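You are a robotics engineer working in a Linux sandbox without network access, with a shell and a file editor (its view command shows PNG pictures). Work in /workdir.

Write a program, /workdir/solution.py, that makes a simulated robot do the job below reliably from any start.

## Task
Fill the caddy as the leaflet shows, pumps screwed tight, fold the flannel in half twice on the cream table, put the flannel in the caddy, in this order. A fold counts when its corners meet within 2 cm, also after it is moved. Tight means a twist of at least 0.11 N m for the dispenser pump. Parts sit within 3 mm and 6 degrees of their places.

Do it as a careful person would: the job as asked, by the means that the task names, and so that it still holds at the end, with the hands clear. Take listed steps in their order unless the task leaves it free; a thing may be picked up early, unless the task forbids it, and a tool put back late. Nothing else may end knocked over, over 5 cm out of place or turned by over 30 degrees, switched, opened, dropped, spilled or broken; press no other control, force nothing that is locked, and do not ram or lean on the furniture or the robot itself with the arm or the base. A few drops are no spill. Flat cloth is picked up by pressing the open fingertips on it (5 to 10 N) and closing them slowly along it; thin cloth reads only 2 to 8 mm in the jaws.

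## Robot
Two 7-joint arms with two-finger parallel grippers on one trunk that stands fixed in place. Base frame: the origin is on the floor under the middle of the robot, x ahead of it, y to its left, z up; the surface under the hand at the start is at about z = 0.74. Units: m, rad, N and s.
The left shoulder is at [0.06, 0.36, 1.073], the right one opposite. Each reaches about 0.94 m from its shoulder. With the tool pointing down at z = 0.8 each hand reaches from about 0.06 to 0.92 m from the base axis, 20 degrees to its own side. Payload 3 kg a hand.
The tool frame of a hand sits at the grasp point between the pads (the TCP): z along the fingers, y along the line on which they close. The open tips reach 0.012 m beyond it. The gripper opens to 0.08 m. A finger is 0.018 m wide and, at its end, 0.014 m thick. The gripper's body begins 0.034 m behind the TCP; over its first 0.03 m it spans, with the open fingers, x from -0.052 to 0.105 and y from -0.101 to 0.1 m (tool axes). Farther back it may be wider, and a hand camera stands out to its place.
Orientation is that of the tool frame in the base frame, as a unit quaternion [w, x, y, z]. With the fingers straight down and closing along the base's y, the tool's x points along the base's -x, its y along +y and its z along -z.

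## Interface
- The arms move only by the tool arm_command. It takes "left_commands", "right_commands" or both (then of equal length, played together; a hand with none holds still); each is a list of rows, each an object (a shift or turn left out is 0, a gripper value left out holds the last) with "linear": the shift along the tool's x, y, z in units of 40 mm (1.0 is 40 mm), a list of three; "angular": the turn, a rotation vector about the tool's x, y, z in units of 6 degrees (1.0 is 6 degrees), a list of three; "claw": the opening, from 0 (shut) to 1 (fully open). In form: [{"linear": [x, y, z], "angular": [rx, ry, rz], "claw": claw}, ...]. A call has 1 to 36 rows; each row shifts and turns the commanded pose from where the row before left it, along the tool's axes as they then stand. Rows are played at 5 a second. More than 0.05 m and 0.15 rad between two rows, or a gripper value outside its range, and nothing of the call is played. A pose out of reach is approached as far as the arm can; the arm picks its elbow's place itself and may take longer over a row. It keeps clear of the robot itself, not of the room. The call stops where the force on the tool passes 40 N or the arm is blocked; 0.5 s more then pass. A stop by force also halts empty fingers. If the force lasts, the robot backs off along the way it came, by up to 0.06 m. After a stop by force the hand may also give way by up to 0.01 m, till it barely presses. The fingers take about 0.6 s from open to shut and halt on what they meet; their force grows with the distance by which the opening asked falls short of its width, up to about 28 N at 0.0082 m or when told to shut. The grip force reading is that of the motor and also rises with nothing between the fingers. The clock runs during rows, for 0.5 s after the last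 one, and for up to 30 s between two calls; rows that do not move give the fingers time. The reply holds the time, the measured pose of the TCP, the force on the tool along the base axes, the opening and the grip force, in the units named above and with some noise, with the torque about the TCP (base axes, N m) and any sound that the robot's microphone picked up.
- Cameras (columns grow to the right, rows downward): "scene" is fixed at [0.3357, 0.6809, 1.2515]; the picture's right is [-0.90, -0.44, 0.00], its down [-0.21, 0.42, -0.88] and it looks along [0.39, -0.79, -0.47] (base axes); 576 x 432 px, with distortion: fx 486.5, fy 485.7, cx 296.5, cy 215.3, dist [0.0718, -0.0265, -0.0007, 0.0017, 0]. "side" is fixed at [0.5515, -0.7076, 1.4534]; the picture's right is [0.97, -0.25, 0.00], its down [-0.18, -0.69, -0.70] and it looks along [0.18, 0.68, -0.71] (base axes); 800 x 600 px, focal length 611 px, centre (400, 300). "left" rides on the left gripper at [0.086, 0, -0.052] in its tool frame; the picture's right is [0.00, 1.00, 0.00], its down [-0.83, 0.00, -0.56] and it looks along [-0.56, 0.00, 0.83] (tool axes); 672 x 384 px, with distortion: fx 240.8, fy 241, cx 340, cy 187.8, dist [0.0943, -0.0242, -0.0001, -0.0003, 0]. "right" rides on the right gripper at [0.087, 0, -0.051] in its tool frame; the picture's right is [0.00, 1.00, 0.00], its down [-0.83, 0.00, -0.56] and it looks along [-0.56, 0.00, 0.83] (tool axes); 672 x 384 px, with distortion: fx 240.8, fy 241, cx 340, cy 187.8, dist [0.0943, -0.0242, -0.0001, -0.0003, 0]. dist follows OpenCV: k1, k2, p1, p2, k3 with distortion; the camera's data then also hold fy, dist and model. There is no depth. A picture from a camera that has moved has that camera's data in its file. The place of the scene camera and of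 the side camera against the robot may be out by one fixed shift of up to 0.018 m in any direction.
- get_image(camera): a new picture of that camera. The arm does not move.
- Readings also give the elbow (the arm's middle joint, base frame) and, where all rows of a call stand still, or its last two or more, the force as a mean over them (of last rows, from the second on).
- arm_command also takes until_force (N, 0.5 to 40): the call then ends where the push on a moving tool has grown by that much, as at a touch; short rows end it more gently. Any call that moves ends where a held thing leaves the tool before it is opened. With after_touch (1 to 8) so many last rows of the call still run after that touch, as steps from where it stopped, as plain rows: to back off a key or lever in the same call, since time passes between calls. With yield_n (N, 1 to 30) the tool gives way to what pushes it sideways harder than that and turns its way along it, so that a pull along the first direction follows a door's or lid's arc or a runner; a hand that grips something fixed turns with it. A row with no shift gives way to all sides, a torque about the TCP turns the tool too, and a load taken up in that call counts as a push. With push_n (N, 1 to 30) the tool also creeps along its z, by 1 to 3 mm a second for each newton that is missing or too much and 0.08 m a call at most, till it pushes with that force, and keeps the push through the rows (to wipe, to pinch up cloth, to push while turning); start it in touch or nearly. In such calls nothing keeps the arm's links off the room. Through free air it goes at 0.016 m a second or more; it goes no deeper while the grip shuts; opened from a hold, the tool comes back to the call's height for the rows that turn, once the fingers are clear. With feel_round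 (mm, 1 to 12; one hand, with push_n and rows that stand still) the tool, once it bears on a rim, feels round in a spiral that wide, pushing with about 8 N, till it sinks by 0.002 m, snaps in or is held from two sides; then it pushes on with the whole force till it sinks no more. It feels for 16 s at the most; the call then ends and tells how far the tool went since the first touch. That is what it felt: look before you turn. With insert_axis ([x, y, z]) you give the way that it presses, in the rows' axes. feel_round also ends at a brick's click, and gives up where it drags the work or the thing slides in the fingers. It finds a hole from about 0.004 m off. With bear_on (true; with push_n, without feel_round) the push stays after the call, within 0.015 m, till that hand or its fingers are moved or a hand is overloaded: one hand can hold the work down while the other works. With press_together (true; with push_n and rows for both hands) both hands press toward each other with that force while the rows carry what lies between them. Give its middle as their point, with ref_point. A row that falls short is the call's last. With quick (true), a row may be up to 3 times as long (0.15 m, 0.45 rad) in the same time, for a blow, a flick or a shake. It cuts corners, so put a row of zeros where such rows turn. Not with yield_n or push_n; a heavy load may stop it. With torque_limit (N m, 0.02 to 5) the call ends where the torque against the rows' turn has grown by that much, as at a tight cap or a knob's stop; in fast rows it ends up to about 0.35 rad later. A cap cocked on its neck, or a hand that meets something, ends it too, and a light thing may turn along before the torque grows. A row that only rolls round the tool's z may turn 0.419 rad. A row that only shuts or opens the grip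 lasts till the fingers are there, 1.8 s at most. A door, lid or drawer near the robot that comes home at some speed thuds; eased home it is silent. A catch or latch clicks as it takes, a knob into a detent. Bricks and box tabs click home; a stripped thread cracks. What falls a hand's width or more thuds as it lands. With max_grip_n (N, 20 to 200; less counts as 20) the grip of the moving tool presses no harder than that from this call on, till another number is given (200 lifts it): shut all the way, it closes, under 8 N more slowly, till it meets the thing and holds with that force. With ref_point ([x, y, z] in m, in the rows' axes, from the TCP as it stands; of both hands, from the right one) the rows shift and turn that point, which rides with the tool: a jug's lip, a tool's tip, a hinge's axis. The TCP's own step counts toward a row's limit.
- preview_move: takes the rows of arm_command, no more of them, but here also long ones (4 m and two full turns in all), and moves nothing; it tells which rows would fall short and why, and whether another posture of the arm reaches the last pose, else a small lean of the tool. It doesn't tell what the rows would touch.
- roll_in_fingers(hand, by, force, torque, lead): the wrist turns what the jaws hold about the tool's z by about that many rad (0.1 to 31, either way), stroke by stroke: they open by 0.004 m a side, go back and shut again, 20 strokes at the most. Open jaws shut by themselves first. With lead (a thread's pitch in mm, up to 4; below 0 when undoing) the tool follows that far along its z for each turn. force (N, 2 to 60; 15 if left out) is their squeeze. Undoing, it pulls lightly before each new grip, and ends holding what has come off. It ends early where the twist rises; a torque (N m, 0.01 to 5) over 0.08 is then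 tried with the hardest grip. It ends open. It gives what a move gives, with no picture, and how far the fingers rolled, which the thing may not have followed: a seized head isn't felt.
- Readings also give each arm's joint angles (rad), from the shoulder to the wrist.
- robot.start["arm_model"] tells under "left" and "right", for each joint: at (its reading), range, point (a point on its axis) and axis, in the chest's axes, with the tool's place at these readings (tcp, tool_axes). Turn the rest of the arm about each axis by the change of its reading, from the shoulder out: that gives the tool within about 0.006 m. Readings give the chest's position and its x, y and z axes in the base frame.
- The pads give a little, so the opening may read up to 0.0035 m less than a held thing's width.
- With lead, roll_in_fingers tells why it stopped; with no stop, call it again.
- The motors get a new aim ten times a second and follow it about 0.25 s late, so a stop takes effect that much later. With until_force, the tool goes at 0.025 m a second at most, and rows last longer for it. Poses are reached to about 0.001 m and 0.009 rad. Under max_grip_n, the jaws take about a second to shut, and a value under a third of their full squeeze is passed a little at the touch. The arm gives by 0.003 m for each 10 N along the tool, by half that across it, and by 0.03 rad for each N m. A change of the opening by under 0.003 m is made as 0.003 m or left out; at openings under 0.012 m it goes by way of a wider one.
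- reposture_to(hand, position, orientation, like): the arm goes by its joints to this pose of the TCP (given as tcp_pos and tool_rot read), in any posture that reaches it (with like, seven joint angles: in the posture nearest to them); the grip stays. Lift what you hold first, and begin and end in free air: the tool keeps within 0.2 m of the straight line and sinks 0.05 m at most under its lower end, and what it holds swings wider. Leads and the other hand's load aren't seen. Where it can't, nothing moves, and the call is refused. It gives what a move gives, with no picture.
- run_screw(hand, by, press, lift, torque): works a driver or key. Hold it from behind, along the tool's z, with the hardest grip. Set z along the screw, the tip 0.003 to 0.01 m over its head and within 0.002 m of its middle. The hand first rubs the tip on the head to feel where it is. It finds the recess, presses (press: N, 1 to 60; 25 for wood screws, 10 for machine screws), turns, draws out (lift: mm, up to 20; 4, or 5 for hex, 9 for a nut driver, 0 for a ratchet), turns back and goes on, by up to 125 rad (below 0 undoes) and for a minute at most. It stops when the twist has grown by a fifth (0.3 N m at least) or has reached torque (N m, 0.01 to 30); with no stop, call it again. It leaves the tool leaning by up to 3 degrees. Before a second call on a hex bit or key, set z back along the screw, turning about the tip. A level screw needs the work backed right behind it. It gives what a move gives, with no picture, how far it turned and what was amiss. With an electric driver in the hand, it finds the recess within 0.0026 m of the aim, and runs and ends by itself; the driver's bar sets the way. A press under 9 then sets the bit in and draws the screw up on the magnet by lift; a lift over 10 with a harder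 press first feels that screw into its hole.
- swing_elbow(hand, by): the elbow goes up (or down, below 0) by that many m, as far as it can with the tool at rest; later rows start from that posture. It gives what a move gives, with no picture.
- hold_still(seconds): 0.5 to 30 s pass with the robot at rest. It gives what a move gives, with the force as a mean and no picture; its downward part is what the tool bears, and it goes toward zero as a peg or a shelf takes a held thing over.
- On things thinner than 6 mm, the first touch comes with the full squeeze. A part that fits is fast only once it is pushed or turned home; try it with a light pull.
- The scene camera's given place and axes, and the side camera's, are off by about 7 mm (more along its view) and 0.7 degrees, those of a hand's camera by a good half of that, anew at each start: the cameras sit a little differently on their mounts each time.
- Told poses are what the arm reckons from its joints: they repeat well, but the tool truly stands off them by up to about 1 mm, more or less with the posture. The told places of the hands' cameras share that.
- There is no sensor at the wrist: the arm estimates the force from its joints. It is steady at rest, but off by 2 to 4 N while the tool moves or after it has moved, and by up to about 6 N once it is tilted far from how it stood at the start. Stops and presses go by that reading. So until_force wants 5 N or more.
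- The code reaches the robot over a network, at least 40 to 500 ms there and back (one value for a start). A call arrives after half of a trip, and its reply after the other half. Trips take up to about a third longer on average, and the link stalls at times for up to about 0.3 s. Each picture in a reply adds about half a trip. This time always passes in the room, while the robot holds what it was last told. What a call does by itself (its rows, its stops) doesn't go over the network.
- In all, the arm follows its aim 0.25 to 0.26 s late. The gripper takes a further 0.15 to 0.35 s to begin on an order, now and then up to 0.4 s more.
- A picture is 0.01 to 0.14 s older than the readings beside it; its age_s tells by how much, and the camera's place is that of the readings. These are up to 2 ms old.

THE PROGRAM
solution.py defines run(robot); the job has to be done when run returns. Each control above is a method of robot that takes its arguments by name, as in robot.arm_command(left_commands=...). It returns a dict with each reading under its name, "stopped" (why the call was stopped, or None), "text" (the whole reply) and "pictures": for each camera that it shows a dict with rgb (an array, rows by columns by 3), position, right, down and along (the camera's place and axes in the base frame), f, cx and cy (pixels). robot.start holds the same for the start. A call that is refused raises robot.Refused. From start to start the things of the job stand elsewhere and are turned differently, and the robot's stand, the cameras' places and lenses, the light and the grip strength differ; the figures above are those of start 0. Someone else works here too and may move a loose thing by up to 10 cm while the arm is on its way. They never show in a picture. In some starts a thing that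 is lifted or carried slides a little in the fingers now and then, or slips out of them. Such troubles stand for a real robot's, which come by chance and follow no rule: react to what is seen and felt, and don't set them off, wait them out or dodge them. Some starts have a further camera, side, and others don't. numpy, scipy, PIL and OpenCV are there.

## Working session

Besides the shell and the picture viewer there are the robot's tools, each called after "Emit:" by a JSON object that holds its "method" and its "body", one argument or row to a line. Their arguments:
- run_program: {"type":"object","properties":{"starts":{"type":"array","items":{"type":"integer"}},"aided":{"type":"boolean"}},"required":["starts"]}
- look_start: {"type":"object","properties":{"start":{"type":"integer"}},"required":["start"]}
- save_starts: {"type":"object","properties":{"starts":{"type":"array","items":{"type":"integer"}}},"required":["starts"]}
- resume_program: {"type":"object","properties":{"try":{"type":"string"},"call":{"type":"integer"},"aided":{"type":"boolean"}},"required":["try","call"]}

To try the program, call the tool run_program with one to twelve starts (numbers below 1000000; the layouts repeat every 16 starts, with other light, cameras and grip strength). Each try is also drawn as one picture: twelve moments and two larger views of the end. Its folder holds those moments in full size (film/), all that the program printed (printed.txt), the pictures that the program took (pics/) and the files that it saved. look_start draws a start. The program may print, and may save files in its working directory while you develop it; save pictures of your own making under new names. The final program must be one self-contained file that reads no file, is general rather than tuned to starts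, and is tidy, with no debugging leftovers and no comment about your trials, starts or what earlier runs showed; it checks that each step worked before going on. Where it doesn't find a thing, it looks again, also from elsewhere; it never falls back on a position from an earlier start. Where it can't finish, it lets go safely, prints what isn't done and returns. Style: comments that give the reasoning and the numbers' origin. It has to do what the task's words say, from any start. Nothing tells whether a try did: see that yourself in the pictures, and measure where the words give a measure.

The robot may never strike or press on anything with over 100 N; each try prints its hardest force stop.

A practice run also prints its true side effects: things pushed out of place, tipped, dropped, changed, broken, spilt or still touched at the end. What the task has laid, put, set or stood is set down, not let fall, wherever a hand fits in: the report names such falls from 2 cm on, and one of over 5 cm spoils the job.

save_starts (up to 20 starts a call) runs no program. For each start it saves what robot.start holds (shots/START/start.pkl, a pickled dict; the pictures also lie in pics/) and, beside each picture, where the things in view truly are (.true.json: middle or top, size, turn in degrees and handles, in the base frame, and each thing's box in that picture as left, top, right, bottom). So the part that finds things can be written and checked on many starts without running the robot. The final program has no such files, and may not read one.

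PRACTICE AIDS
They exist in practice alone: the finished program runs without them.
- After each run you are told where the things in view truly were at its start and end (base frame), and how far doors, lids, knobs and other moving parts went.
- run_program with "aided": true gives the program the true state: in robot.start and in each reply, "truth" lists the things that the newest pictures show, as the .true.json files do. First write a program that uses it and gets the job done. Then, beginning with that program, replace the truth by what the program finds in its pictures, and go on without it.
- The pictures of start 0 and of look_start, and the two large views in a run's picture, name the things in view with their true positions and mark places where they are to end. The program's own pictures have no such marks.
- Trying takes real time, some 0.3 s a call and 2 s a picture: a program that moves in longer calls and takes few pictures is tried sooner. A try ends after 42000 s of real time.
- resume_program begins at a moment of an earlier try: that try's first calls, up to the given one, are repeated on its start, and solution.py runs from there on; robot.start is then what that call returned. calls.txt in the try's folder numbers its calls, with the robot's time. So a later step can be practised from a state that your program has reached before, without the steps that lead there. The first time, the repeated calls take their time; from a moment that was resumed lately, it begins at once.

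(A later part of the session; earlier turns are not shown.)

```bash
cd /workdir; cat src/40_fitting.py src/45_outline.py src/50_motion.py
```

```text
# ---------------------------------------------------------------------------------------------
# Fitting the things' shapes to pictures
# ---------------------------------------------------------------------------------------------
ON_TABLE = (0, 1, 5)      # the ways a thing can move on the table: along x and y, about z
IN_JAWS = (0, 1, 2, 4)    # between the pads: a shift, and a turn about the line of closing
ON_THREAD = (2, 5)        # along z and about it
ANY_WAY = tuple(range(6))


def in_sight(shot, points, others):
    """Which of these points show in the picture, past the fingers and the other things."""
    uv = shot.project(points)
    seen = shot.inside(uv, 4)
    seen[seen] = ~pick(shot.fingers, uv[seen])
    for other in others:
        seen &= ~other.hides(points, shot.camera.p)
    return seen


def edge_points(shot, body, pose, others):
    """Points along the body's visible edges, about 5 px apart: place, normal in the picture, mix."""
    eye = pose.local(shot.camera.p)
    places, runs, outs, mixes, owners = [], [], [], [], []
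    for owner, edges in enumerate([prism.contour(eye) for prism in body.prisms] + [body.rims()]):
        for a, b, out, mix in edges:
            count = int(np.clip(dist(*shot.project(pose.points([a, b]))) / 5, 1, 25))
            places += [a + (b - a) * (k + 1) / (count + 1) for k in range(count)]
            for column, value in zip((runs, outs, mixes, owners), (unit(b - a), out, mix, owner)):
                column += [value] * count
    places, runs, outs, mixes, owners = map(np.array, (places, runs, outs, mixes, owners))
    uv = shot.project(pose.points(places))
    along, outward = (shot.project(pose.points(places + way * 1e-4)) - uv for way in (runs, outs))
    normals = along[:, ::-1] * [1, -1] / (np.linalg.norm(along, axis=1, keepdims=True) + 1e-12)
    normals *= np.sign((outward * normals).sum(1))[:, None]
    keep = in_sight(shot, pose.points(places), others)
    # The body's own prisms hide an edge too. In front of one of its own colour it has no contrast,
    # so there the whole sight line is tested, from 0.2 m behind the point on.
    behind = places + (places - eye) * 0.2 / np.linalg.norm(places - eye, axis=1, keepdims=True)
    for owner, prism in enumerate(body.prisms if len(body.prisms) > 1 else ()):
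        same = True if prism.dark_in is None else (mixes == prism.dark_in).all(1, keepdims=True)
        keep &= np.isin(owners, (owner, len(body.prisms))) | ~prism.hides(np.where(same, behind, places), eye, 0.0005)
    return places[keep], normals[keep], mixes[keep]


def edge_offsets(shot, uv, normals, mixes, reach):
    """How far along its normal each point's mix rises most steeply (px), and whether it does."""
    steps = np.arange(-reach - 1.5, reach + 1.6, 0.5)
    line = uv[:, None] + normals[:, None] * steps[None, :, None]
    beside = normals[:, None, ::-1] * [1, -1]
    values = sum(sample(shot.tone, line + beside * k) for k in (-2, -1, 0, 1, 2)) / 5
    slopes, steps = (values[:, 4:] - values[:, :-4]) / 2, steps[2:-2]
    slope = np.where(mixes.any(1)[:, None], (slopes * mixes[:, None]).sum(-1), np.abs(slopes).mean(-1))
    # Of two like edges the nearer is the likelier.
    best = 1 + np.argmax((slope * np.exp(-0.5 * (steps / reach) ** 2))[:, 1:-1], axis=1)
    before, peak, after = (slope[np.arange(len(uv)), best + k] for k in (-1, 0, 1))
    bend = np.minimum(before - 2 * peak + after, -1e-6)
    return steps[best] + 0.5 * np.clip((before - after) / (2 * bend), -1, 1), peak > 0.015


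def align(body, pose, shots, others=(), frame=None, ways=ON_TABLE, mount=None, reaches=(9, 5, 3, 2.5)):
    """Move the body, in the given ways of `frame`, till its edges lie on those in the pictures.

    With `mount` (an array, changed in place) the camera's offset is found along with it.
    Returns the pose and the share of its visible edge points that lie within 1.3 px of an edge.
    """
    share = 0.0
    for reach in reaches:
        pivot = frame or Pose(pose.points(body.middle), np.eye(3))
        marks, expected = [], 0
        for shot in shots:
            local, normals, mixes = edge_points(shot, body, pose, others)
            if len(local):
                uv = shot.project(pose.points(local))
                offsets, sure = edge_offsets(shot, uv, normals, mixes, reach)
                marks.append((shot, local[sure], normals[sure], (uv + normals * offsets[:, None])[sure]))
                expected += len(local)
        if sum(len(mark[1]) for mark in marks) < 10:
            return pose, 0.0

        def moved(x):
            step = np.zeros(6)
            step[list(ways)] = x[:len(ways)]
            return pivot.nudged(step) @ pivot.inverse() @ pose

        def misses(x):
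            placed = moved(x)
            found = [((shot.project(placed.points(local), None if mount is None else shot.told.nudged(x[-6:]))
                       - target) * normals).sum(1) for shot, local, normals, target in marks]
            # Weak springs keep what the pictures leave open where it is: 1 px for 20 mm or 0.2 rad,
            # and for the mount's stated error of about 5 mm and 0.01 rad.
            springs = [x[:len(ways)] / np.where(np.array(ways) < 3, 0.02, 0.2)]
            if mount is not None:
                springs.append(x[-6:] / np.repeat([0.005, 0.01], 3))
            return np.concatenate(found + springs)

        start = np.zeros(len(ways)) if mount is None else np.r_[np.zeros(len(ways)), mount]
        result = least_squares(misses, start, loss='cauchy', f_scale=reach / 4, x_scale=1e-3, max_nfev=30)
        pose = moved(result.x)
        if mount is not None:
            mount[:] = result.x[-6:]
            for shot in shots:
                shot.remount(mount)
        share = float((np.abs(result.fun[:-len(start)]) < 1.3).sum() / expected)
    return pose, share


def spot_caddy(shot, others):
    """The caddy is the one wooden rectangle of its size; its pockets tell the ends apart."""
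    cell, low, high = 0.004, (TOP[0] - 0.05, TOP[2] - 0.05), (1.12, 0.35)
    wood = shot.from_above(shot.mask('wood') * 1.0 - shot.mask('cream'), low, high, TABLE + RIM, cell)
    grid = np.stack(np.meshgrid(*[np.arange(-48, 49) * cell] * 2, indexing='ij'), -1)
    best = (-np.inf,)
    for yaw in range(-180, 0, 3):
        beyond = (np.abs(grid @ yawed(yaw)[:2, :2]) - CADDY.size[:2] / 2).max(-1)
        score = cv2.filter2D(wood, -1, (beyond < 0) - 1.5 * ((beyond > 0) & (beyond < 0.02)),
                             borderType=cv2.BORDER_CONSTANT)
        best = max(best, (float(score.max()), yaw, *np.unravel_index(score.argmax(), score.shape)))
    x, y = np.add(low, np.multiply(best[2:], cell))
    return max((align(CADDY, Pose.standing(x, y, best[1] + turn), [shot], others) for turn in (0, 180)),
               key=lambda fit: fit[1])


def resting(body, attitude, xy, level):
    """The body in that attitude, its middle over xy and its lowest corner on the level."""
    lowest = (body.corners @ attitude.T)[:, 2].min()
    return Pose(at(xy - (attitude @ body.middle)[:2], level - lowest), attitude)


def hull_of(points):
    return cv2.convexHull(np.asarray(points, np.float32))


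def overlap(one, other):
    """The area that two convex outlines share, as a share of what they cover together."""
    common = cv2.intersectConvexConvex(one, other)[0]
    return common / max(cv2.contourArea(one) + cv2.contourArea(other) - common, 1.0)


def centre_of(outline):
    moments = cv2.moments(outline)
    return np.array([moments['m10'], moments['m01']]) / max(moments['m00'], 1e-6)


def guesses(shot, body, blob, attitudes, level):
    """For each attitude, the pose whose outline covers a blob of the body's colour best."""
    seen = hull_of(np.argwhere(blob)[:, ::-1])
    found = []
    for attitude in attitudes:
        height = resting(body, attitude, np.zeros(2), level).points(body.middle)[2]
        aim = shot.on_level(centre_of(seen), height)[:2]
        options = []
        for yaw in np.arange(0.0, body.symmetry if attitude[2, 2] > 0.9 else 360.0, 10.0):
            pose = resting(body, yawed(yaw) @ attitude, aim, level)
            drawn = centre_of(hull_of(shot.project(pose.points(body.coloured))))
            pose = pose.shifted(at(aim - shot.on_level(drawn, height)[:2], 0.0))
            options.append((overlap(seen, hull_of(shot.project(pose.points(body.coloured)))), pose))
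        found.append(max(options, key=lambda option: option[0]))
    return [pose for cover, pose in found if cover > 0.35]


def agreement(body, pose, shots, others):
    """How much of the body shows its colour, less what shows bare table: -1 to 1, 0 if out of sight."""
    core, right, total = pose.points(body.core), 0, 0
    for shot in shots:
        uv = shot.project(core[in_sight(shot, core, others)])
        right += int(pick(shot.mask(body.colour), uv).sum()) - int(pick(shot.mask('cream'), uv).sum())
        total += len(uv)
    return right / max(total, body.telling)


# ---------------------------------------------------------------------------------------------
# The flannel's outline
# ---------------------------------------------------------------------------------------------
SIDE, LAYER = 0.277, 0.006      # the flannel's side and thickness, as measured
PITCH = 0.002                   # the spacing of an outline's points


class Outline:
    """The flannel's border on the table: points running anticlockwise, and which were really seen."""

    def __init__(self, shot, height=LAYER):
        found = blobs(grown(grown(shot.mask('pink'), 1), -1) & shot.table_mask(0.08), 400)
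        if not found:
            raise Trouble('the flannel is not in view')
        uv = max(cv2.findContours(found[0].astype(np.uint8), cv2.RETR_EXTERNAL, cv2.CHAIN_APPROX_NONE)[0], key=len)[:, 0]
        seen = shot.inside(uv) & ~grown(shot.fingers, 3)[uv[:, 1], uv[:, 0]]
        uv = sum(np.roll(uv, k, axis=0) for k in range(-2, 3)) / 5
        low, high = (shot.on_level(uv, z)[:, :2] for z in (TABLE, TABLE + height))
        if cv2.contourArea(low.astype(np.float32), oriented=True) < 0:
            low, high, seen = low[::-1], high[::-1], seen[::-1]
        # Of a side that faces the camera the foot is seen against the table, else the upper edge.
        along = np.roll(low, -4, axis=0) - np.roll(low, 4, axis=0)
        facing = (along[:, ::-1] * [1, -1] * (shot.camera.xy - low)).sum(1) > 0
        points = np.where(facing[:, None], low, high)
        way = np.r_[0, np.cumsum(np.linalg.norm(np.diff(points, axis=0), axis=1))]
        picks = np.searchsorted(way, np.arange(0, way[-1], PITCH))
        self.points, self.seen = points[picks], seen[picks]
        moments = cv2.moments(self.points.astype(np.float32) * 1000)
        self.area = moments['m00'] / 1e6
        self.middle = np.array([moments['m10'], moments['m01']]) / max(moments['m00'], 1e-6) / 1000
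        _, sides, self.yaw = cv2.minAreaRect(self.points.astype(np.float32) * 1000)
        self.sides = np.sort(sides) / 1000

    def stretch(self, start, first, last):
        """The points from `first` to `last` m along the border from the point with index `start`."""
        return self.points[(start + np.arange(round(first / PITCH), round(last / PITCH) + 1)) % len(self.points)]

    def farthest(self, angle):
        """The index of the point that lies farthest toward this heading."""
        return int(np.argmax(np.where(self.seen, self.points @ towards(angle), -np.inf)))

    def tips(self):
        """The border's points (index, angle, heading inward) where it bends by 55 degrees or more."""
        arms = [np.roll(self.points, k, axis=0) - self.points for k in (-15, 15)]
        ahead, behind = (np.degrees(np.arctan2(arm[:, 1], arm[:, 0])) for arm in arms)
        angles = np.where(self.seen, (behind - ahead) % 360, 360.0)
        sharpest = angles == np.min([np.roll(angles, k) for k in range(-15, 16)], axis=0)
        found = np.flatnonzero(sharpest & (angles > 35) & (angles < 125))
        return [(k, angles[k], ahead[k] + angles[k] / 2) for k in found]

    def corner(self, angle, reach=0.05):
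        """The corner toward this heading, where the lines of its two hems cross, and how far the
        border is from being such a square corner (m)."""
        start = self.farthest(angle)
        lines, fault = [], 0.0
        for run in (self.stretch(start, -reach, -0.008), self.stretch(start, 0.008, reach)):
            normal = np.linalg.svd(run - run.mean(0))[2][1]
            lines.append((normal, normal @ run.mean(0)))
            fault = max(fault, np.abs((run - run.mean(0)) @ normal).max())
        skew = abs(lines[0][0] @ lines[1][0])
        if skew > 0.6:
            return self.points[start], reach
        crossing = np.linalg.solve(*map(np.array, zip(*lines)))
        fault = max(fault, dist(crossing, self.points[start]) - 0.002, skew * reach / 2)
        return (crossing if fault < 0.006 else self.points[start]), fault

    def bow(self, first, last):
        """How far the border between two of its points strays from the straight line."""
        run = self.stretch(first, 0.0, (last - first) % len(self.points) * PITCH)
        return float(np.abs((run - run[0]) @ towards(heading(run[-1] - run[0]) + 90)).max())

    def edge_point(self, corner, direction, distance, outward):
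        """The border's outermost point about so far from a corner along an edge."""
        offsets = self.points[self.seen] - corner
        near = offsets[np.abs(offsets @ direction - distance) < 0.015]
        if not len(near):
            raise Trouble("the flannel's edge is not in view")
        return corner + direction * distance + outward * (near @ outward).max()


def lower_corner(shot, toward_crease, inward):
    """From a hand that holds a flap: the lower layer's corner on its side.

    The lower hem's foot is seen on the table. The flap's side stands in the upright plane through
    that line, so sight lines are cut with the plane and only those near the table are kept.
    """
    outline = Outline(shot, 0.0)
    u, v = towards(toward_crease), towards(inward)
    points = outline.points[outline.seen]
    corner = points[np.argmin(points @ (u + 3 * v))]
    along, across = (points - corner) @ u, (points - corner) @ v
    foot = (along > 0.02) & (along < 0.1) & (np.abs(across) < 0.025)
    if foot.sum() < 20:
        raise Trouble('the lower hem is not in view')
    slope, offset = np.polyfit(along[foot], across[foot], 1)
    u, v = unit(u + slope * v), unit(v - slope * u)
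    eye = shot.camera.xy
    share = ((corner - eye) @ v + offset) / np.maximum((points - eye) @ v, 1e-3)
    cut = eye + (points - eye) * share[:, None]
    low = np.abs((shot.camera.p[2] - TABLE) * (1 - share)) < 0.008
    return u * np.min((cut @ u)[low], initial=corner @ u + 0.02) + v * (corner @ v + offset)


# ---------------------------------------------------------------------------------------------
# Moving the arms
# ---------------------------------------------------------------------------------------------
WIDE = 0.08                          # the gripper's full opening
TIP = 0.012                          # how far the fingertips reach beyond the TCP
ROW_SHIFT, ROW_TURN = 0.048, 8.0     # just under a row's limits of 0.05 m and 0.15 rad
EYE, EYE_AXIS = np.array([0.086, 0.0, -0.052]), unit([-0.56, 0.0, 0.83])
EYE_TILT = 34.0                      # the angle between the camera's axis and the fingers
# The hand above the fingers: its slim body, the box on its back and the camera on its stalk.
HAND_BODY = np.vstack([shell([-0.032, -0.103, -0.09], [0.032, 0.103, -0.034]),
                       shell([-0.052, -0.045, -0.11], [-0.032, 0.045, -0.05]),
                       shell([0.04, -0.02, -0.09], [0.106, 0.02, -0.034])])
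CRUISE = TABLE + 0.15                # over all that stands on the table: a fitted pump is 0.135 high


@functools.lru_cache(maxsize=32)
def gripper(opening):
    """Points all over the hand, in the tool's frame. Above the pads the fingers splay outward."""
    y = opening / 2
    finger = np.vstack([shell([-0.009, y, -0.012], [0.009, y + 0.015, TIP]),
                        shell([-0.012, y + 0.005, -0.034], [0.012, y + 0.026, -0.012])])
    return np.vstack([finger, finger * [1, -1, 1], HAND_BODY])


def viewpoint(target, yaw, tilt, distance, roll=0.0):
    """The hand's pose that has its camera look at the target along `yaw`, `tilt` off the vertical."""
    R = tool(yaw, tilt - EYE_TILT)
    sight = R @ EYE_AXIS
    R = rotation(sight * math.radians(roll)) @ R
    return Pose(target - distance * sight - R @ EYE, R)


class Hand:
    """One arm with its gripper and camera, as last read."""

    def __init__(self, arms, name):
        self.arms, self.name = arms, name
        start = arms.robot.start
        self.shoulder = np.add(start['chest position'], start['arm_model'][name]['point'][1])
        self.mount, self.cream = np.zeros(6), None
        self.read(start)

    def read(self, reply):
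        w, x, y, z = reply[self.name + '_tool_rot']
        self.pose = Pose(reply[self.name + '_tcp_pos'], Rotation.from_quat([x, y, z, w]).as_matrix())
        self.aim = self.pose
        self.width = reply[self.name + '_grip_width']
        self.force = np.array(reply[self.name + '_contact_force'])

    def outward(self, p):
        return heading(np.subtract(p[:2], self.shoulder[:2]))

    def stretch(self, pose):
        """From shoulder to wrist. By arm_model the wrist is 0.207 behind the TCP and 0.088 aside."""
        z = pose.R[:, 2]
        arm = pose.p - 0.207 * z - self.shoulder
        return math.hypot(arm @ z, np.linalg.norm(arm - (arm @ z) * z) - 0.088)

    def twist(self, pose):
        """The hand's yaw against the arm, which is what the last joint has to give."""
        z = pose.R[:, 2]
        upright = rotation(np.cross(z, -UP) / np.sinc(math.acos(np.clip(-z[2], -1, 1)) / math.pi)) @ pose.R
        return wrap(heading(-upright[:, 0]) - self.outward(pose.p))

    def reaches(self, pose):
        # The elbow's stop leaves 0.70 m to the wrist. The last joint gives 119 degrees toward the
        # arm's own side and 209 the other way.
        inward = self.twist(pose) * -np.sign(self.shoulder[1])
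        return self.stretch(pose) < 0.697 and -113 < inward < 150

    def leaning(self, p, yaw, toward=None, least=0.0):
        """The pose at p with the least lean that is within the arm's reach."""
        toward = self.outward(p) if toward is None else toward
        for lean in np.arange(least, 60.0, 2.0):
            pose = Pose(p, tool(yaw, lean, toward))
            if self.stretch(pose) < 0.695:
                break
        return pose

    def move(self, *poses, **options):
        return self.arms.move({self: poses}, **options)

    def route(self, start, end):
        """The poses that lead from one to the other; a wide turn must go the way the wrist can."""
        twists = self.twist(start), self.twist(end)
        middle = (start.p + end.p) / 2
        turn = [self.leaning(middle, self.outward(middle) + np.mean(twists))]
        return turn * int(np.ptp(twists) > 140) + [end]

    def overhead(self, pose):
        """The pose raised till the whole hand is at cruising height, as near as the arm reaches."""
        pose = pose.shifted(UP * max(0.0, CRUISE - pose.points(gripper(WIDE))[:, 2].min()))
        while self.stretch(pose) > 0.695:
            pose = pose.shifted(at(towards(self.outward(pose.p)) * -0.003, 0.0))
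        return pose

    def travel(self, pose, opening=WIDE):
        """Go up, across and down to a pose with the empty hand; the fingers move only once it is up."""
        up, over = self.overhead(self.pose), self.overhead(pose)
        if dist(up.p, self.pose.p) > 0.002:
            self.arms.insist(self.move(up))
        self.arms.insist(self.move(*self.route(up, over), pose, opening=opening, settle=1))

    def grip(self, opening):
        self.arms.grip([self], opening)

    def look(self):
        picture = self.arms.robot.get_image(camera=self.name)['pictures'][self.name]
        shot = Shot(picture, self.pose, self.width, self.mount, self.cream)
        self.cream = shot.cream if self.cream is None else self.cream
        return shot


class Arms:
    """Turns poses into rows of arm_command and keeps the readings."""

    def __init__(self, robot):
        self.robot, self.stopped = robot, None
        self.left, self.right = self.hands = Hand(self, 'left'), Hand(self, 'right')

    def call(self, control, **arguments):
        reply = getattr(self.robot, control)(**arguments)
        self.stopped = reply.get('stopped')
        for hand in self.hands:
            hand.read(reply)
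        return reply

    def play(self, paths, openings, pressing=False, **options):
        """Play one pose and one opening (or None) a row for each hand. Tells whether they arrived.

        Rows count from the commanded pose. In free air that is the measured one; a hand that
        is `pressing` stands off it by what the arm gives, so its aim is remembered.
        """
        for first in range(0, len(openings), 36):
            commands = {}
            for hand, path in paths.items():
                rows, before = [], hand.aim
                for pose, opening in zip(path[first:first + 36], openings[first:first + 36]):
                    row = {'linear': (before.local(pose.p) / 0.04).tolist(),
                           'angular': (rotvec(before.R.T @ pose.R) / math.radians(6)).tolist()}
                    rows.append(row if opening is None else {**row, 'claw': float(np.clip(opening / WIDE, 0, 1))})
                    before = pose
                commands[hand.name + '_commands'] = rows
            ends = {hand: path[:first + 36][-1] for hand, path in paths.items()}
            self.call('arm_command', **commands, **options)
            if self.stopped or any(dist(hand.pose.p, end.p) > 0.009 or hand.pose.angle_to(end) > 5
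                                   for hand, end in ends.items()):
                return False
            for hand, end in ends.items():
                hand.aim = end if pressing else hand.pose
        return True

    def move(self, routes, speed=0.24, turn=ROW_TURN, opening=None, settle=0, **options):
        """Go straight from pose to pose, all hands in step."""
        paths = {hand: [hand.aim] for hand in routes}
        for stage in zip(*routes.values()):
            legs = [(hand, path[-1], pose) for (hand, path), pose in zip(paths.items(), stage)]
            count = math.ceil(max(max(dist(a.p, b.p) / min(speed / 5, ROW_SHIFT), a.angle_to(b) / turn, 1e-6)
                                  for _, a, b in legs))
            for hand, a, b in legs:
                paths[hand] += [a.between(b, k / count) for k in range(1, count + 1)]
        paths = {hand: path[1:] + path[-1:] * settle for hand, path in paths.items()}
        return self.play(paths, [opening] * len(next(iter(paths.values()))), **options)

    def insist(self, arrived):
        if not arrived:
            raise Trouble(self.stopped or 'an arm fell short of its aim')

    def grip(self, hands, opening):
        aims = [hand.aim for hand in hands]
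        self.play({hand: [hand.aim] for hand in hands}, [opening])
        if not self.stopped:
            for hand, aim in zip(hands, aims):
                hand.aim = aim
```

```bash
cd /workdir; cat src/60_scene.py src/65_planning.py src/67_sliding.py src/90_run.py
```

```text
# ---------------------------------------------------------------------------------------------
# Keeping track of the caddy and its parts
# ---------------------------------------------------------------------------------------------
# Spots to look at when a thing's place is unknown; together they cover what the right hand reaches.
SEARCH = [(0.66, -0.08), (0.66, -0.27), (0.66, -0.46), (0.82, -0.25), (0.8, -0.48), (0.78, 0.05)]
LEAFLET_X = 0.95      # the leaflet, printed in the parts' colours, stands farther off than this
ON_END, ON_SIDE, ON_FACE = np.eye(3), rotation([0, math.pi / 2, 0]), rotation([math.pi / 2, 0, 0])
# How each may rest on a flat top. A fallen pump rolls on its collar till the spout touches.
ATTITUDES = {SOAP: (ON_END, ON_SIDE, ON_FACE), WASH: (ON_END, ON_SIDE), LOTION: (ON_END, ON_SIDE), HOLDER: (ON_END,),
             PUMP: (ON_SIDE @ yawed(27), ON_SIDE @ yawed(153))}
REST = {'left': Pose([0.5, 0.36, 1.03], tool()), 'right': Pose([0.5, -0.33, 1.03], tool(30))}


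class Scene:
    """The rigid things, as last seen by the right hand's camera."""

    def __init__(self, hand):
        self.hand = hand
        self.things = [Thing(body) for body in (CADDY, SOAP, WASH, LOTION, HOLDER, PUMP, PUMP)]
        self.caddy, self.soap, self.wash, self.lotion, self.holder, *self.pumps = self.things
        self.home = None        # where the caddy stood before the robot moved it
        self.load = []          # what has been put in the caddy
        self.heaps = []         # the flannel, as something to keep clear of

    def known(self, *but):
        return [thing for thing in self.things if thing.pose is not None and thing not in but]

    def loose(self):
        return self.known(*self.load)

    def riders(self):
        """The caddy and all that stands in it."""
        return [thing for thing in self.known() if self.caddy.under(thing.middle)]

    def shift_caddy(self, pose):
        shift = pose @ self.caddy.pose.inverse()
        for thing in self.riders():
            thing.pose = pose if thing is self.caddy else shift @ thing.pose

    def room(self, points, *but):
        """How near these points come to the table or to a thing on it."""
        middle = points.mean(0)
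        return min([points[:, 2].min() - TABLE] + [thing.gap(points) for thing in self.known(*but) + self.heaps
                                                   if dist(middle[:2], thing.middle[:2]) < 0.35])

    def view(self, xy, yaw, distance=0.3):
        """Look at a spot from 30 degrees off the vertical: from straight above, gloss hides colours."""
        for tilt in range(30, 60, 5):
            pose = self.hand.overhead(viewpoint(at(xy, TABLE + 0.04), self.hand.outward(xy) + yaw, tilt, distance))
            if dist(pose.points(EYE)[:2], xy) < (distance + 0.03) * math.sin(math.radians(tilt)):
                break
        self.hand.travel(pose)
        return self.hand.look()

    def best_fit(self, thing, starts, shots, freedoms=(ON_TABLE,)):
        """Take the best of the poses to which these starts lead, if edges and colour bear it out."""
        others, best = self.known(thing), (0.0, None)
        for start, ways in itertools.product(starts, freedoms):
            pose, share = align(thing.body, start, shots, others, ways=ways)
            colour = agreement(thing.body, pose, shots, others)
            # A fit that is free to tilt always does a little better, so it has to do clearly better.
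            score = share + colour - 0.15 * (ways == ANY_WAY)
            if share > 0.5 and colour > 0.4 and score > best[0]:
                best = score, pose
        thing.pose = best[1] or thing.pose
        return best[1] is not None

    def confirm(self, thing, shots):
        """Whether the thing is still about where it was; its pose is refined."""
        return self.best_fit(thing, [thing.pose], shots)

    def spot(self, thing, shots):
        """Search these pictures for the thing. A part seen before may have fallen and lean on something."""
        body, others = thing.body, self.known(thing)
        starts = [thing.pose] * (thing.pose is not None)
        freedoms = (ON_TABLE, ANY_WAY) if starts and body.grips and thing not in self.load else (ON_TABLE,)
        for shot in shots:
            if body is CADDY:
                starts.append(spot_caddy(shot, others)[0])
                continue
            free = shot.mask(body.colour) & shot.table_mask(0.03 if body is not HOLDER else 0.0)
            for other in others:
                if other.body.colour == body.colour:
                    free &= ~grown(shot.outline(other.pose.points(other.body.coloured)), 3)
            for blob in blobs(grown(free, 1), 120)[:3]:
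                starts += [pose for pose in self.guess(shot, body, blob) if pose.p[0] < LEAFLET_X]
        return self.best_fit(thing, starts, shots, freedoms)

    def guess(self, shot, body, blob):
        """How the body may rest where this blob shows: on the table, in the caddy; a pump in a hole too."""
        in_caddy = self.caddy.under(shot.on_level(np.argwhere(blob).mean(0)[::-1], TABLE + RIM))
        found = guesses(shot, body, blob, ATTITUDES[body], TABLE + FLOOR * in_caddy)
        for collar in (HOLDER.size[2], FLOOR + LOOSE) if body is PUMP else ():
            found += guesses(shot, body, blob, [ON_END], TABLE + collar - TUBE)
        return found

    def locate(self, thing):
        """Find the thing in two pictures from different sides: where it was, else anywhere."""
        for xy in ([] if thing.pose is None else [thing.middle[:2]]) + SEARCH:
            for _ in range(2):
                if not self.spot(thing, [self.view(xy, yaw) for yaw in (-35, 35)]):
                    break
                if dist(thing.middle[:2], xy) < 0.12:
                    return
                xy = thing.middle[:2]
        raise Trouble(f'the {thing.body.name} was not found')

    def relocate(self, thing):
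        """Locate a thing anew. What stands in the caddy has moved with it."""
        before = thing.pose
        self.locate(thing)
        if thing is self.caddy:
            thing.pose, seen = before, thing.pose
            self.shift_caddy(seen)

    def missing(self, shot):
        """The things in whose place this picture shows bare table."""
        return [thing for thing in self.known() if agreement(thing.body, thing.pose, [shot], self.known(thing)) < -0.3]

    def calibrate(self):
        """Find the caddy and, from three sides of it, how the hand's camera truly sits on its mount."""
        hand, caddy = self.hand, self.caddy
        for xy in sorted(SEARCH, reverse=True):
            start, share = spot_caddy(self.view(xy, 0), [])
            if share > 0.3:
                shots = []
                for yaw in (70, 0, -70):
                    hand.travel(viewpoint(start.points(CADDY.middle), yaw, 30, 0.28))
                    shots.append(hand.look())
                for pose in (start, start.turned(180)):
                    caddy.pose, share = align(CADDY, pose, shots, mount=hand.mount, reaches=(12, 8, 5, 3, 2.5, 2.5))
                    if share > 0.75:
                        self.home = caddy.pose
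                        return
        raise Trouble('the caddy was not found')

    def survey(self):
        """Find all the parts: first along the table's near edge, then each one that is missing."""
        for xy in SEARCH[:3]:
            shots = [self.view(xy, yaw) for yaw in (-35, 35)]
            for thing in self.things:
                if thing.pose is None and self.spot(thing, shots) and dist(thing.middle[:2], xy) > 0.14:
                    thing.pose = None
        for thing in self.things:
            if thing.pose is None:
                self.locate(thing)

    def calibrate_by_caddy(self, hand):
        """The other camera's mount, from the caddy, whose place is known by now."""
        for _ in range(3):
            self.hand.travel(Pose([0.45, -0.5, 1.05], tool()))
            shots = []
            for roll in (45, 0, -45):
                hand.travel(hand.overhead(viewpoint(self.caddy.middle, -50, 50, 0.44, roll)))
                shots.append(hand.look())
            hand.travel(REST[hand.name])
            if align(CADDY, self.caddy.pose, shots, self.known(self.caddy), ways=(), mount=hand.mount,
                     reaches=(9, 6, 4, 2.5, 2.5))[1] > 0.6:
                return
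            hand.mount[:] = 0.0
            self.locate(self.caddy)
        raise Trouble('the two cameras do not agree on the caddy')


# ---------------------------------------------------------------------------------------------
# Planning grasps and ways
# ---------------------------------------------------------------------------------------------
HOVER = 0.05            # a grasp is approached from this far above, after a last look
LEAST_ROOM = 0.003      # about twice the error with which things are seen
GOOD_ROOM = 0.012
UPRIGHT_REACH = 0.77    # from the shoulder, with the fingers straight down and 12 mm to spare

Plan = collections.namedtuple('Plan', 'cost held width opening goal')


def tilt_of(pose):
    return math.degrees(math.acos(np.clip(-pose.R[2, 2], -1, 1)))


def along(start, poses):
    """Poses along a route, some 15 mm or 6 degrees apart."""
    for end in poses:
        count = math.ceil(max(dist(start.p, end.p) / 0.015, start.angle_to(end) / 6, 1))
        yield from (start.between(end, k / count) for k in range(1, count + 1))
        start = end


def grasps(thing, most_lean):
    """Ways to take a thing with the pads flat on it: (pose of the hand, width between the pads)."""
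    body, R = thing.body, thing.pose.R
    if body is PUMP:
        # The fingers keep off the spout of a standing pump, and take a lying one across its axis.
        ways = ([(heading(R[:, 0]) + turn, COLLAR) for turn in (0, -30, 30)] if thing.upright
                else [(heading(R[:, 2]) + 90, COLLAR)])
    else:
        ways = [(heading(R[:, k]), body.size[k]) for k in range(3) if abs(R[2, k]) < 0.2 and body.size[k] < 0.065]
    for (across, width), side, height in itertools.product(ways, (-90, 90), body.grips):
        p = thing.pose.points(UP * height) if width < 0.05 else thing.middle
        levels = [max(p[2], TABLE + TIP + 0.007)]
        if body is not PUMP and not thing.upright:
            # Taken by the top of its sides, it leaves the fingertips above the caddy's rim.
            levels.append(max(levels[0], thing.pose.points(body.prisms[0].corners)[:, 2].max() - 0.005))
        for z, lean in itertools.product(levels, range(-most_lean, most_lean + 1, 10)):
            yield Pose(at(p, z), tool(across + side, lean)), width


def alike(body, pose):
    """All the poses in which the body takes up the same space as in this one."""
    flips = [Pose([0, 0, 0], ON_END)] + [Pose(UP * body.size[2], ON_FACE @ ON_FACE)] * (body is SOAP)
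    return [pose.turned(yaw) @ flip for yaw in np.arange(0, 360, body.symmetry) for flip in flips]


class Planner:
    """Tries out poses of the right hand against its reach and against the scene."""

    def __init__(self, scene):
        self.scene, self.hand = scene, scene.hand

    def room_at(self, pose, opening, *but):
        """The least room round the hand on its way down to a pose; none if that is out of reach."""
        steps = [pose.shifted(UP * HOVER * k) for k in (0, 0.5, 1, 1.6)]
        if tilt_of(pose) > 62 or not all(map(self.hand.reaches, steps)):
            return 0.0
        return min(self.scene.room(step.points(gripper(opening)), *but) for step in steps)

    def transfer(self, thing, goals, most_lean):
        """The best way to bring a thing to one of the goals, or None: upright, roomy, with little turning."""
        plans = []
        for grasp, width in grasps(thing, most_lean):
            held = grasp.inverse() @ thing.pose
            room, opening = max((min(self.room_at(grasp, width + play, thing), GOOD_ROOM) + play / 5, width + play)
                                for play in (0.01, 0.016, 0.024))
            room -= (opening - width) / 5
            for goal in goals if room > LEAST_ROOM else ():
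                put = goal @ held.inverse()
                least = min(room, self.room_at(put, width + 0.01, thing))
                if least > LEAST_ROOM:
                    twists = self.hand.twist(grasp), self.hand.twist(put)
                    cost = (tilt_of(grasp) + 1.5 * tilt_of(put) + 0.1 * np.abs(twists).sum()
                            + 3000 * (GOOD_ROOM - least) + 1000 * dist(held.points(thing.body.middle), 0.0))
                    plans.append(Plan(cost, held, width, opening, goal))
        return min(plans, key=lambda plan: plan.cost, default=None)

    def carry(self, thing, held, start, end):
        """The lowest route from one pose of the hand to another on which it and its load pass freely."""
        points = np.vstack([gripper(0.05), held.points(thing.body.skin)])
        for z in np.arange(max(start.p[2], end.p[2]), TABLE + 0.3, 0.008):
            route = [start.raised_to(z)] + self.hand.route(start.raised_to(z), end.raised_to(z))
            if all(self.scene.room(pose.points(points), thing) > 0.008 for pose in along(route[0], route)):
                return route + [end]
        raise Trouble(f'there is no way for the {thing.body.name}')

    def set_aside(self, thing):
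        """A way to stand a thing on the spot that is farthest from all else. For that the hand has to
        lean over a fallen thing's top; where it can't, the thing is first laid there, top sideways."""
        spots = [at(xy, TABLE + 0.02) for xy in itertools.product((0.62, 0.66, 0.7), np.arange(-0.6, 0.15, 0.03))
                 if dist(xy, self.hand.shoulder[:2]) < UPRIGHT_REACH - 0.03]
        others, R = self.scene.known(thing) + self.scene.heaps, thing.pose.R
        spot = max(spots, key=lambda p: min(other.gap(p[None]) for other in others))[:2]
        outward = self.hand.outward(spot)
        standing = [pose for turn in (0, 45, 90, 135) if thing.body is not PUMP
                    for pose in alike(thing.body, Pose.standing(*spot, outward + turn))]
        lying = [resting(thing.body, yawed(outward + turn - heading(R[:, 2])) @ R, spot, TABLE)
                 for turn in (60, 90, 120, -60) if not thing.upright]
        return self.transfer(thing, standing, 60) or self.transfer(thing, lying, 60)

    def drag(self, thing):
        """The shortest stroke (from, to) of the shut fingertips on a fallen thing's top that draws it
        to where it can be set aside, or None."""
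        body, start = thing.body, thing.pose
        axis = start.points(np.linspace(body.corners[:, 2].min(), body.corners[:, 2].max(), 20)[:, None] * UP)
        thickest = body.prisms[4 if body is PUMP else 0].corners
        top = at(start.points(thickest).mean(0), start.points(thickest)[:, 2].max() + TIP)
        least = min(self.scene.room(axis, thing), 0.01) - 0.001
        for length, angle in itertools.product((0.03, 0.06, 0.09), range(0, 360, 30)):
            shift = at(towards(angle) * length, 0.0)
            if (top + shift)[0] < TOP[0] + 0.03 or any(self.scene.room(axis + shift * share, thing) < least
                                                       for share in np.linspace(0, 1, 19)):
                continue
            poses = (Pose(top, tool(yaw, lean, self.hand.outward(top))) for lean in (0, 20, 40) for yaw in range(-90, 151, 30))
            pose = next((pose for pose in poses if all(self.room_at(pose.shifted(shift * share), 0.0, thing) > LEAST_ROOM
                                                       for share in (0, 0.5, 1))), None)
            thing.pose = start.shifted(shift)
            helps = pose and self.set_aside(thing)
            thing.pose = start
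            if helps:
                return pose, pose.shifted(shift)
        return None


# ---------------------------------------------------------------------------------------------
# Planning slides. A pump is screwed with the fingers straight down, and the far pocket stands
# beyond that reach. So the caddy is slid nearer by one of its walls, and afterwards slid back.
# ---------------------------------------------------------------------------------------------
WALL_GRIP = 0.024       # the TCP's height on the caddy's wall: the tips stay 6 mm above its floor
WALL_OPENING = 0.024
MOST_PRYING = 0.03      # kg m: friction on more than this pries open pads 18 mm wide that press with 20 N
NEW_GRIP = 0.25         # taking hold anew takes as long as sliding so far
POCKETS = Pose.standing(POCKET_X, 0.0, 0.0, 0.0)
# Steps to the neighbours on the grid, and knight's moves: a grip allows only some 25 degrees of direction.
STEPS = ([step for step in itertools.product((-1, 0, 1), repeat=3) if any(step)]
         + [(x, y, 0) for x, y in itertools.product((-2, -1, 1, 2), repeat=2) if abs(x) != abs(y)])


class SlideSearch:
    """A search over a grid of the caddy's poses: its middle pocket's place (20 mm) and its yaw (10 degrees)."""

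    def __init__(self, scene):
        self.scene, self.start = scene, scene.caddy.pose
        self.riders = scene.riders()
        self.walls = CADDY.skin[CADDY.skin[:, 2] > RIM / 2]
        # The leaflet stands just behind the caddy, up to 6 degrees askew. Past LEAFLET_X the caddy
        # keeps in front of any such line that clears where it has stood.
        stood = np.vstack([pose.points(self.walls) for pose in (scene.home, self.start)])
        self.ys = np.arange(TOP[2], TOP[3], 0.01)
        lines = stood[:, 0] + 0.005 - 0.1 * np.abs(self.ys[:, None] - stood[:, 1])
        self.backs = np.maximum(lines.max(1), LEAFLET_X)
        # A bound that it has passed already must not keep it from setting off.
        self.leeway = np.maximum(self.overstep(self.start) + 0.001, 0.0)

    def wall_grips(self):
        """Grips on the caddy's walls, in its own frame, that have room beside what stands in it."""
        spots = ([((x, -0.095), 90) for x in (-0.04, 0.0, 0.05)] + [((0.127, y), 0) for y in (-0.06, 0.0, 0.06)]
                 + [((x, y), 0) for x in (-0.1255, -0.0672) for y in (-POCKET_Y, POCKET_Y)])
        grips = [Pose(at(xy, WALL_GRIP + abs(lean) * 1e-4), tool(across + side, lean))
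                 for lean, (xy, across), side in itertools.product((0, 15, -15, 30, -30), spots, (-90, 90))]
        return [grip for grip in grips if all(
            thing.gap((self.start @ grip).points(gripper(WALL_OPENING)) + UP * above) > LEAST_ROOM
            for thing in self.riders for above in (0.0, HOVER / 2, HOVER))]

    @functools.lru_cache(maxsize=4096)
    def pose(self, node):
        return (self.start @ POCKETS).shifted(at(node, 0.0) * 0.02).turned(10 * node[2]) @ POCKETS.inverse()

    def overstep(self, pose):
        """How far the caddy passes each bound there: the leaflet, the table's edge, the search's range, a thing."""
        points, home = pose.points(self.walls), self.scene.home
        return np.array([(points[:, 0] - np.interp(points[:, 1], self.ys, self.backs)).max(),
                         TOP[0] - 0.02 - points[:, 0].min(), abs(pose.p[1] - home.p[1] - 0.06) - 0.22,
                         math.radians(pose.angle_to(home) - 65) * 0.1, GOOD_ROOM - self.scene.room(points, *self.riders)])

    @functools.lru_cache(maxsize=4096)
    def free(self, node):
        return np.all(self.overstep(self.pose(node)) < self.leeway)

    def holds(self, node, grip):
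        pose = self.pose(node) @ grip
        return (self.scene.hand.reaches(pose) and self.scene.hand.reaches(pose.shifted(UP * HOVER))
                and self.scene.room(pose.points(gripper(WALL_OPENING)), *self.riders) > 2 * LEAST_ROOM)

    @functools.lru_cache(maxsize=4096)
    def steps(self, turns, grip):
        """The steps from this yaw on which the table's friction doesn't pry the grip open, with their effort.

        The caddy weighs about 0.3 kg and each part 0.15 kg; the weight is spread about 0.09 m round
        its centre. Friction is shared between shift and turn in the ratio of the two.
        """
        load = 0.15 * sum(thing.body not in (CADDY, PUMP) for thing in self.riders)
        centre, spread, found = POCKETS.p * load / (0.3 + load), 0.09, []
        for x, y, turn in STEPS:
            shift = self.pose((0, 0, turns)).local(self.pose((x, y, turns + turn)).points(centre)) - centre
            arc = spread * math.radians(10 * turn)
            way = math.hypot(np.linalg.norm(shift), arc)
            prying = (0.3 + load) * abs(spread * arc + np.cross(centre - grip.p, shift)[2]) / way
            found += [((x, y, turn), way * (1 + prying / MOST_PRYING / 2))] * int(prying < MOST_PRYING)
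        return found

    def routes(self, penalty):
        """Lists of legs (grip, poses), by rising effort plus penalty(last pose), both in m."""
        grips, queue, done, order = self.wall_grips(), [], set(), itertools.count()

        def push(effort, node, grip, path):
            if (node, grip) not in done:
                heapq.heappush(queue, (effort, next(order), node, grip, path))

        push(0.0, (0, 0, 0), None, [])
        while queue and queue[0][0] < math.inf:
            effort, _, node, grip, path = heapq.heappop(queue)
            if node is None:
                yield [(grip, [self.pose(node) for _, node in leg]) for grip, leg in itertools.groupby(path, lambda s: s[0])]
            elif (node, grip) not in done:
                done.add((node, grip))
                if grip is None:
                    push(effort + penalty(self.pose(node)), None, None, path)
                    for grip in grips:
                        push(effort + NEW_GRIP + tilt_of(grip) / 300, node, grip, path)
                elif self.free(node) and self.holds(node, grip):
                    push(effort, node, None, path)
                    for step, cost in self.steps(node[2], grip):
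                        after = tuple(a + b for a, b in zip(node, step))
                        if max(map(abs, step)) < 2 or self.free(tuple(np.add(node, after) / 2)):
                            push(effort + cost, after, grip, path + [(grip, after)])


# ---------------------------------------------------------------------------------------------
# The job
# ---------------------------------------------------------------------------------------------
def run(robot):
    arms = Arms(robot)
    scene = Scene(arms.right)
    filling, folding = Filling(arms, scene), Folding(arms, scene)

    def look_round():
        folding.keep_clear(folding.overview())
        scene.calibrate()
        scene.survey()
        scene.calibrate_by_caddy(arms.left)

    # The leaflet's order: the soap, both bottles, both pumps. The far pump goes first, so that the
    # near one isn't in the hand's way.
    rigid = [('find the things', look_round)]
    rigid += [(f'put the {part.body.name} in its pocket', functools.partial(filling.put_in, part))
              for part in (scene.soap, scene.wash, scene.lotion)]
    rigid += [(f'screw a pump onto the {bottle.body.name}', functools.partial(filling.fit_pump, bottle))
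              for bottle in (scene.lotion, scene.wash)]
    steps = [(name, step, filling.recover, filling.set_back, 7) for name, step in rigid]
    steps += [('make room beside the caddy', filling.make_room, filling.recover, filling.set_back, 4),
              ('fold the flannel twice', folding.fold, folding.put_down, folding.put_down, 7),
              ('slide the caddy back', filling.put_back, filling.recover, filling.set_back, 4),
              ('lay the flannel in the caddy', folding.lay_in_tray, folding.put_down, folding.put_down, 4),
              ('see it lie neatly there', folding.check_in_tray, folding.put_down, folding.put_down, 1)]

    for done, (_, step, recover, let_go, tries) in enumerate(steps):
        try:
            retried(step, recover, tries)
        except (Trouble, robot.Refused) as trouble:
            print(f'Stopped: {trouble}. Not done:', '; '.join(name for name, *_ in steps[done:]))
            with contextlib.suppress(Trouble, robot.Refused):
                let_go()
            break
    for hand in arms.hands:
        with contextlib.suppress(Trouble, robot.Refused):
            hand.travel(REST[hand.name])
```

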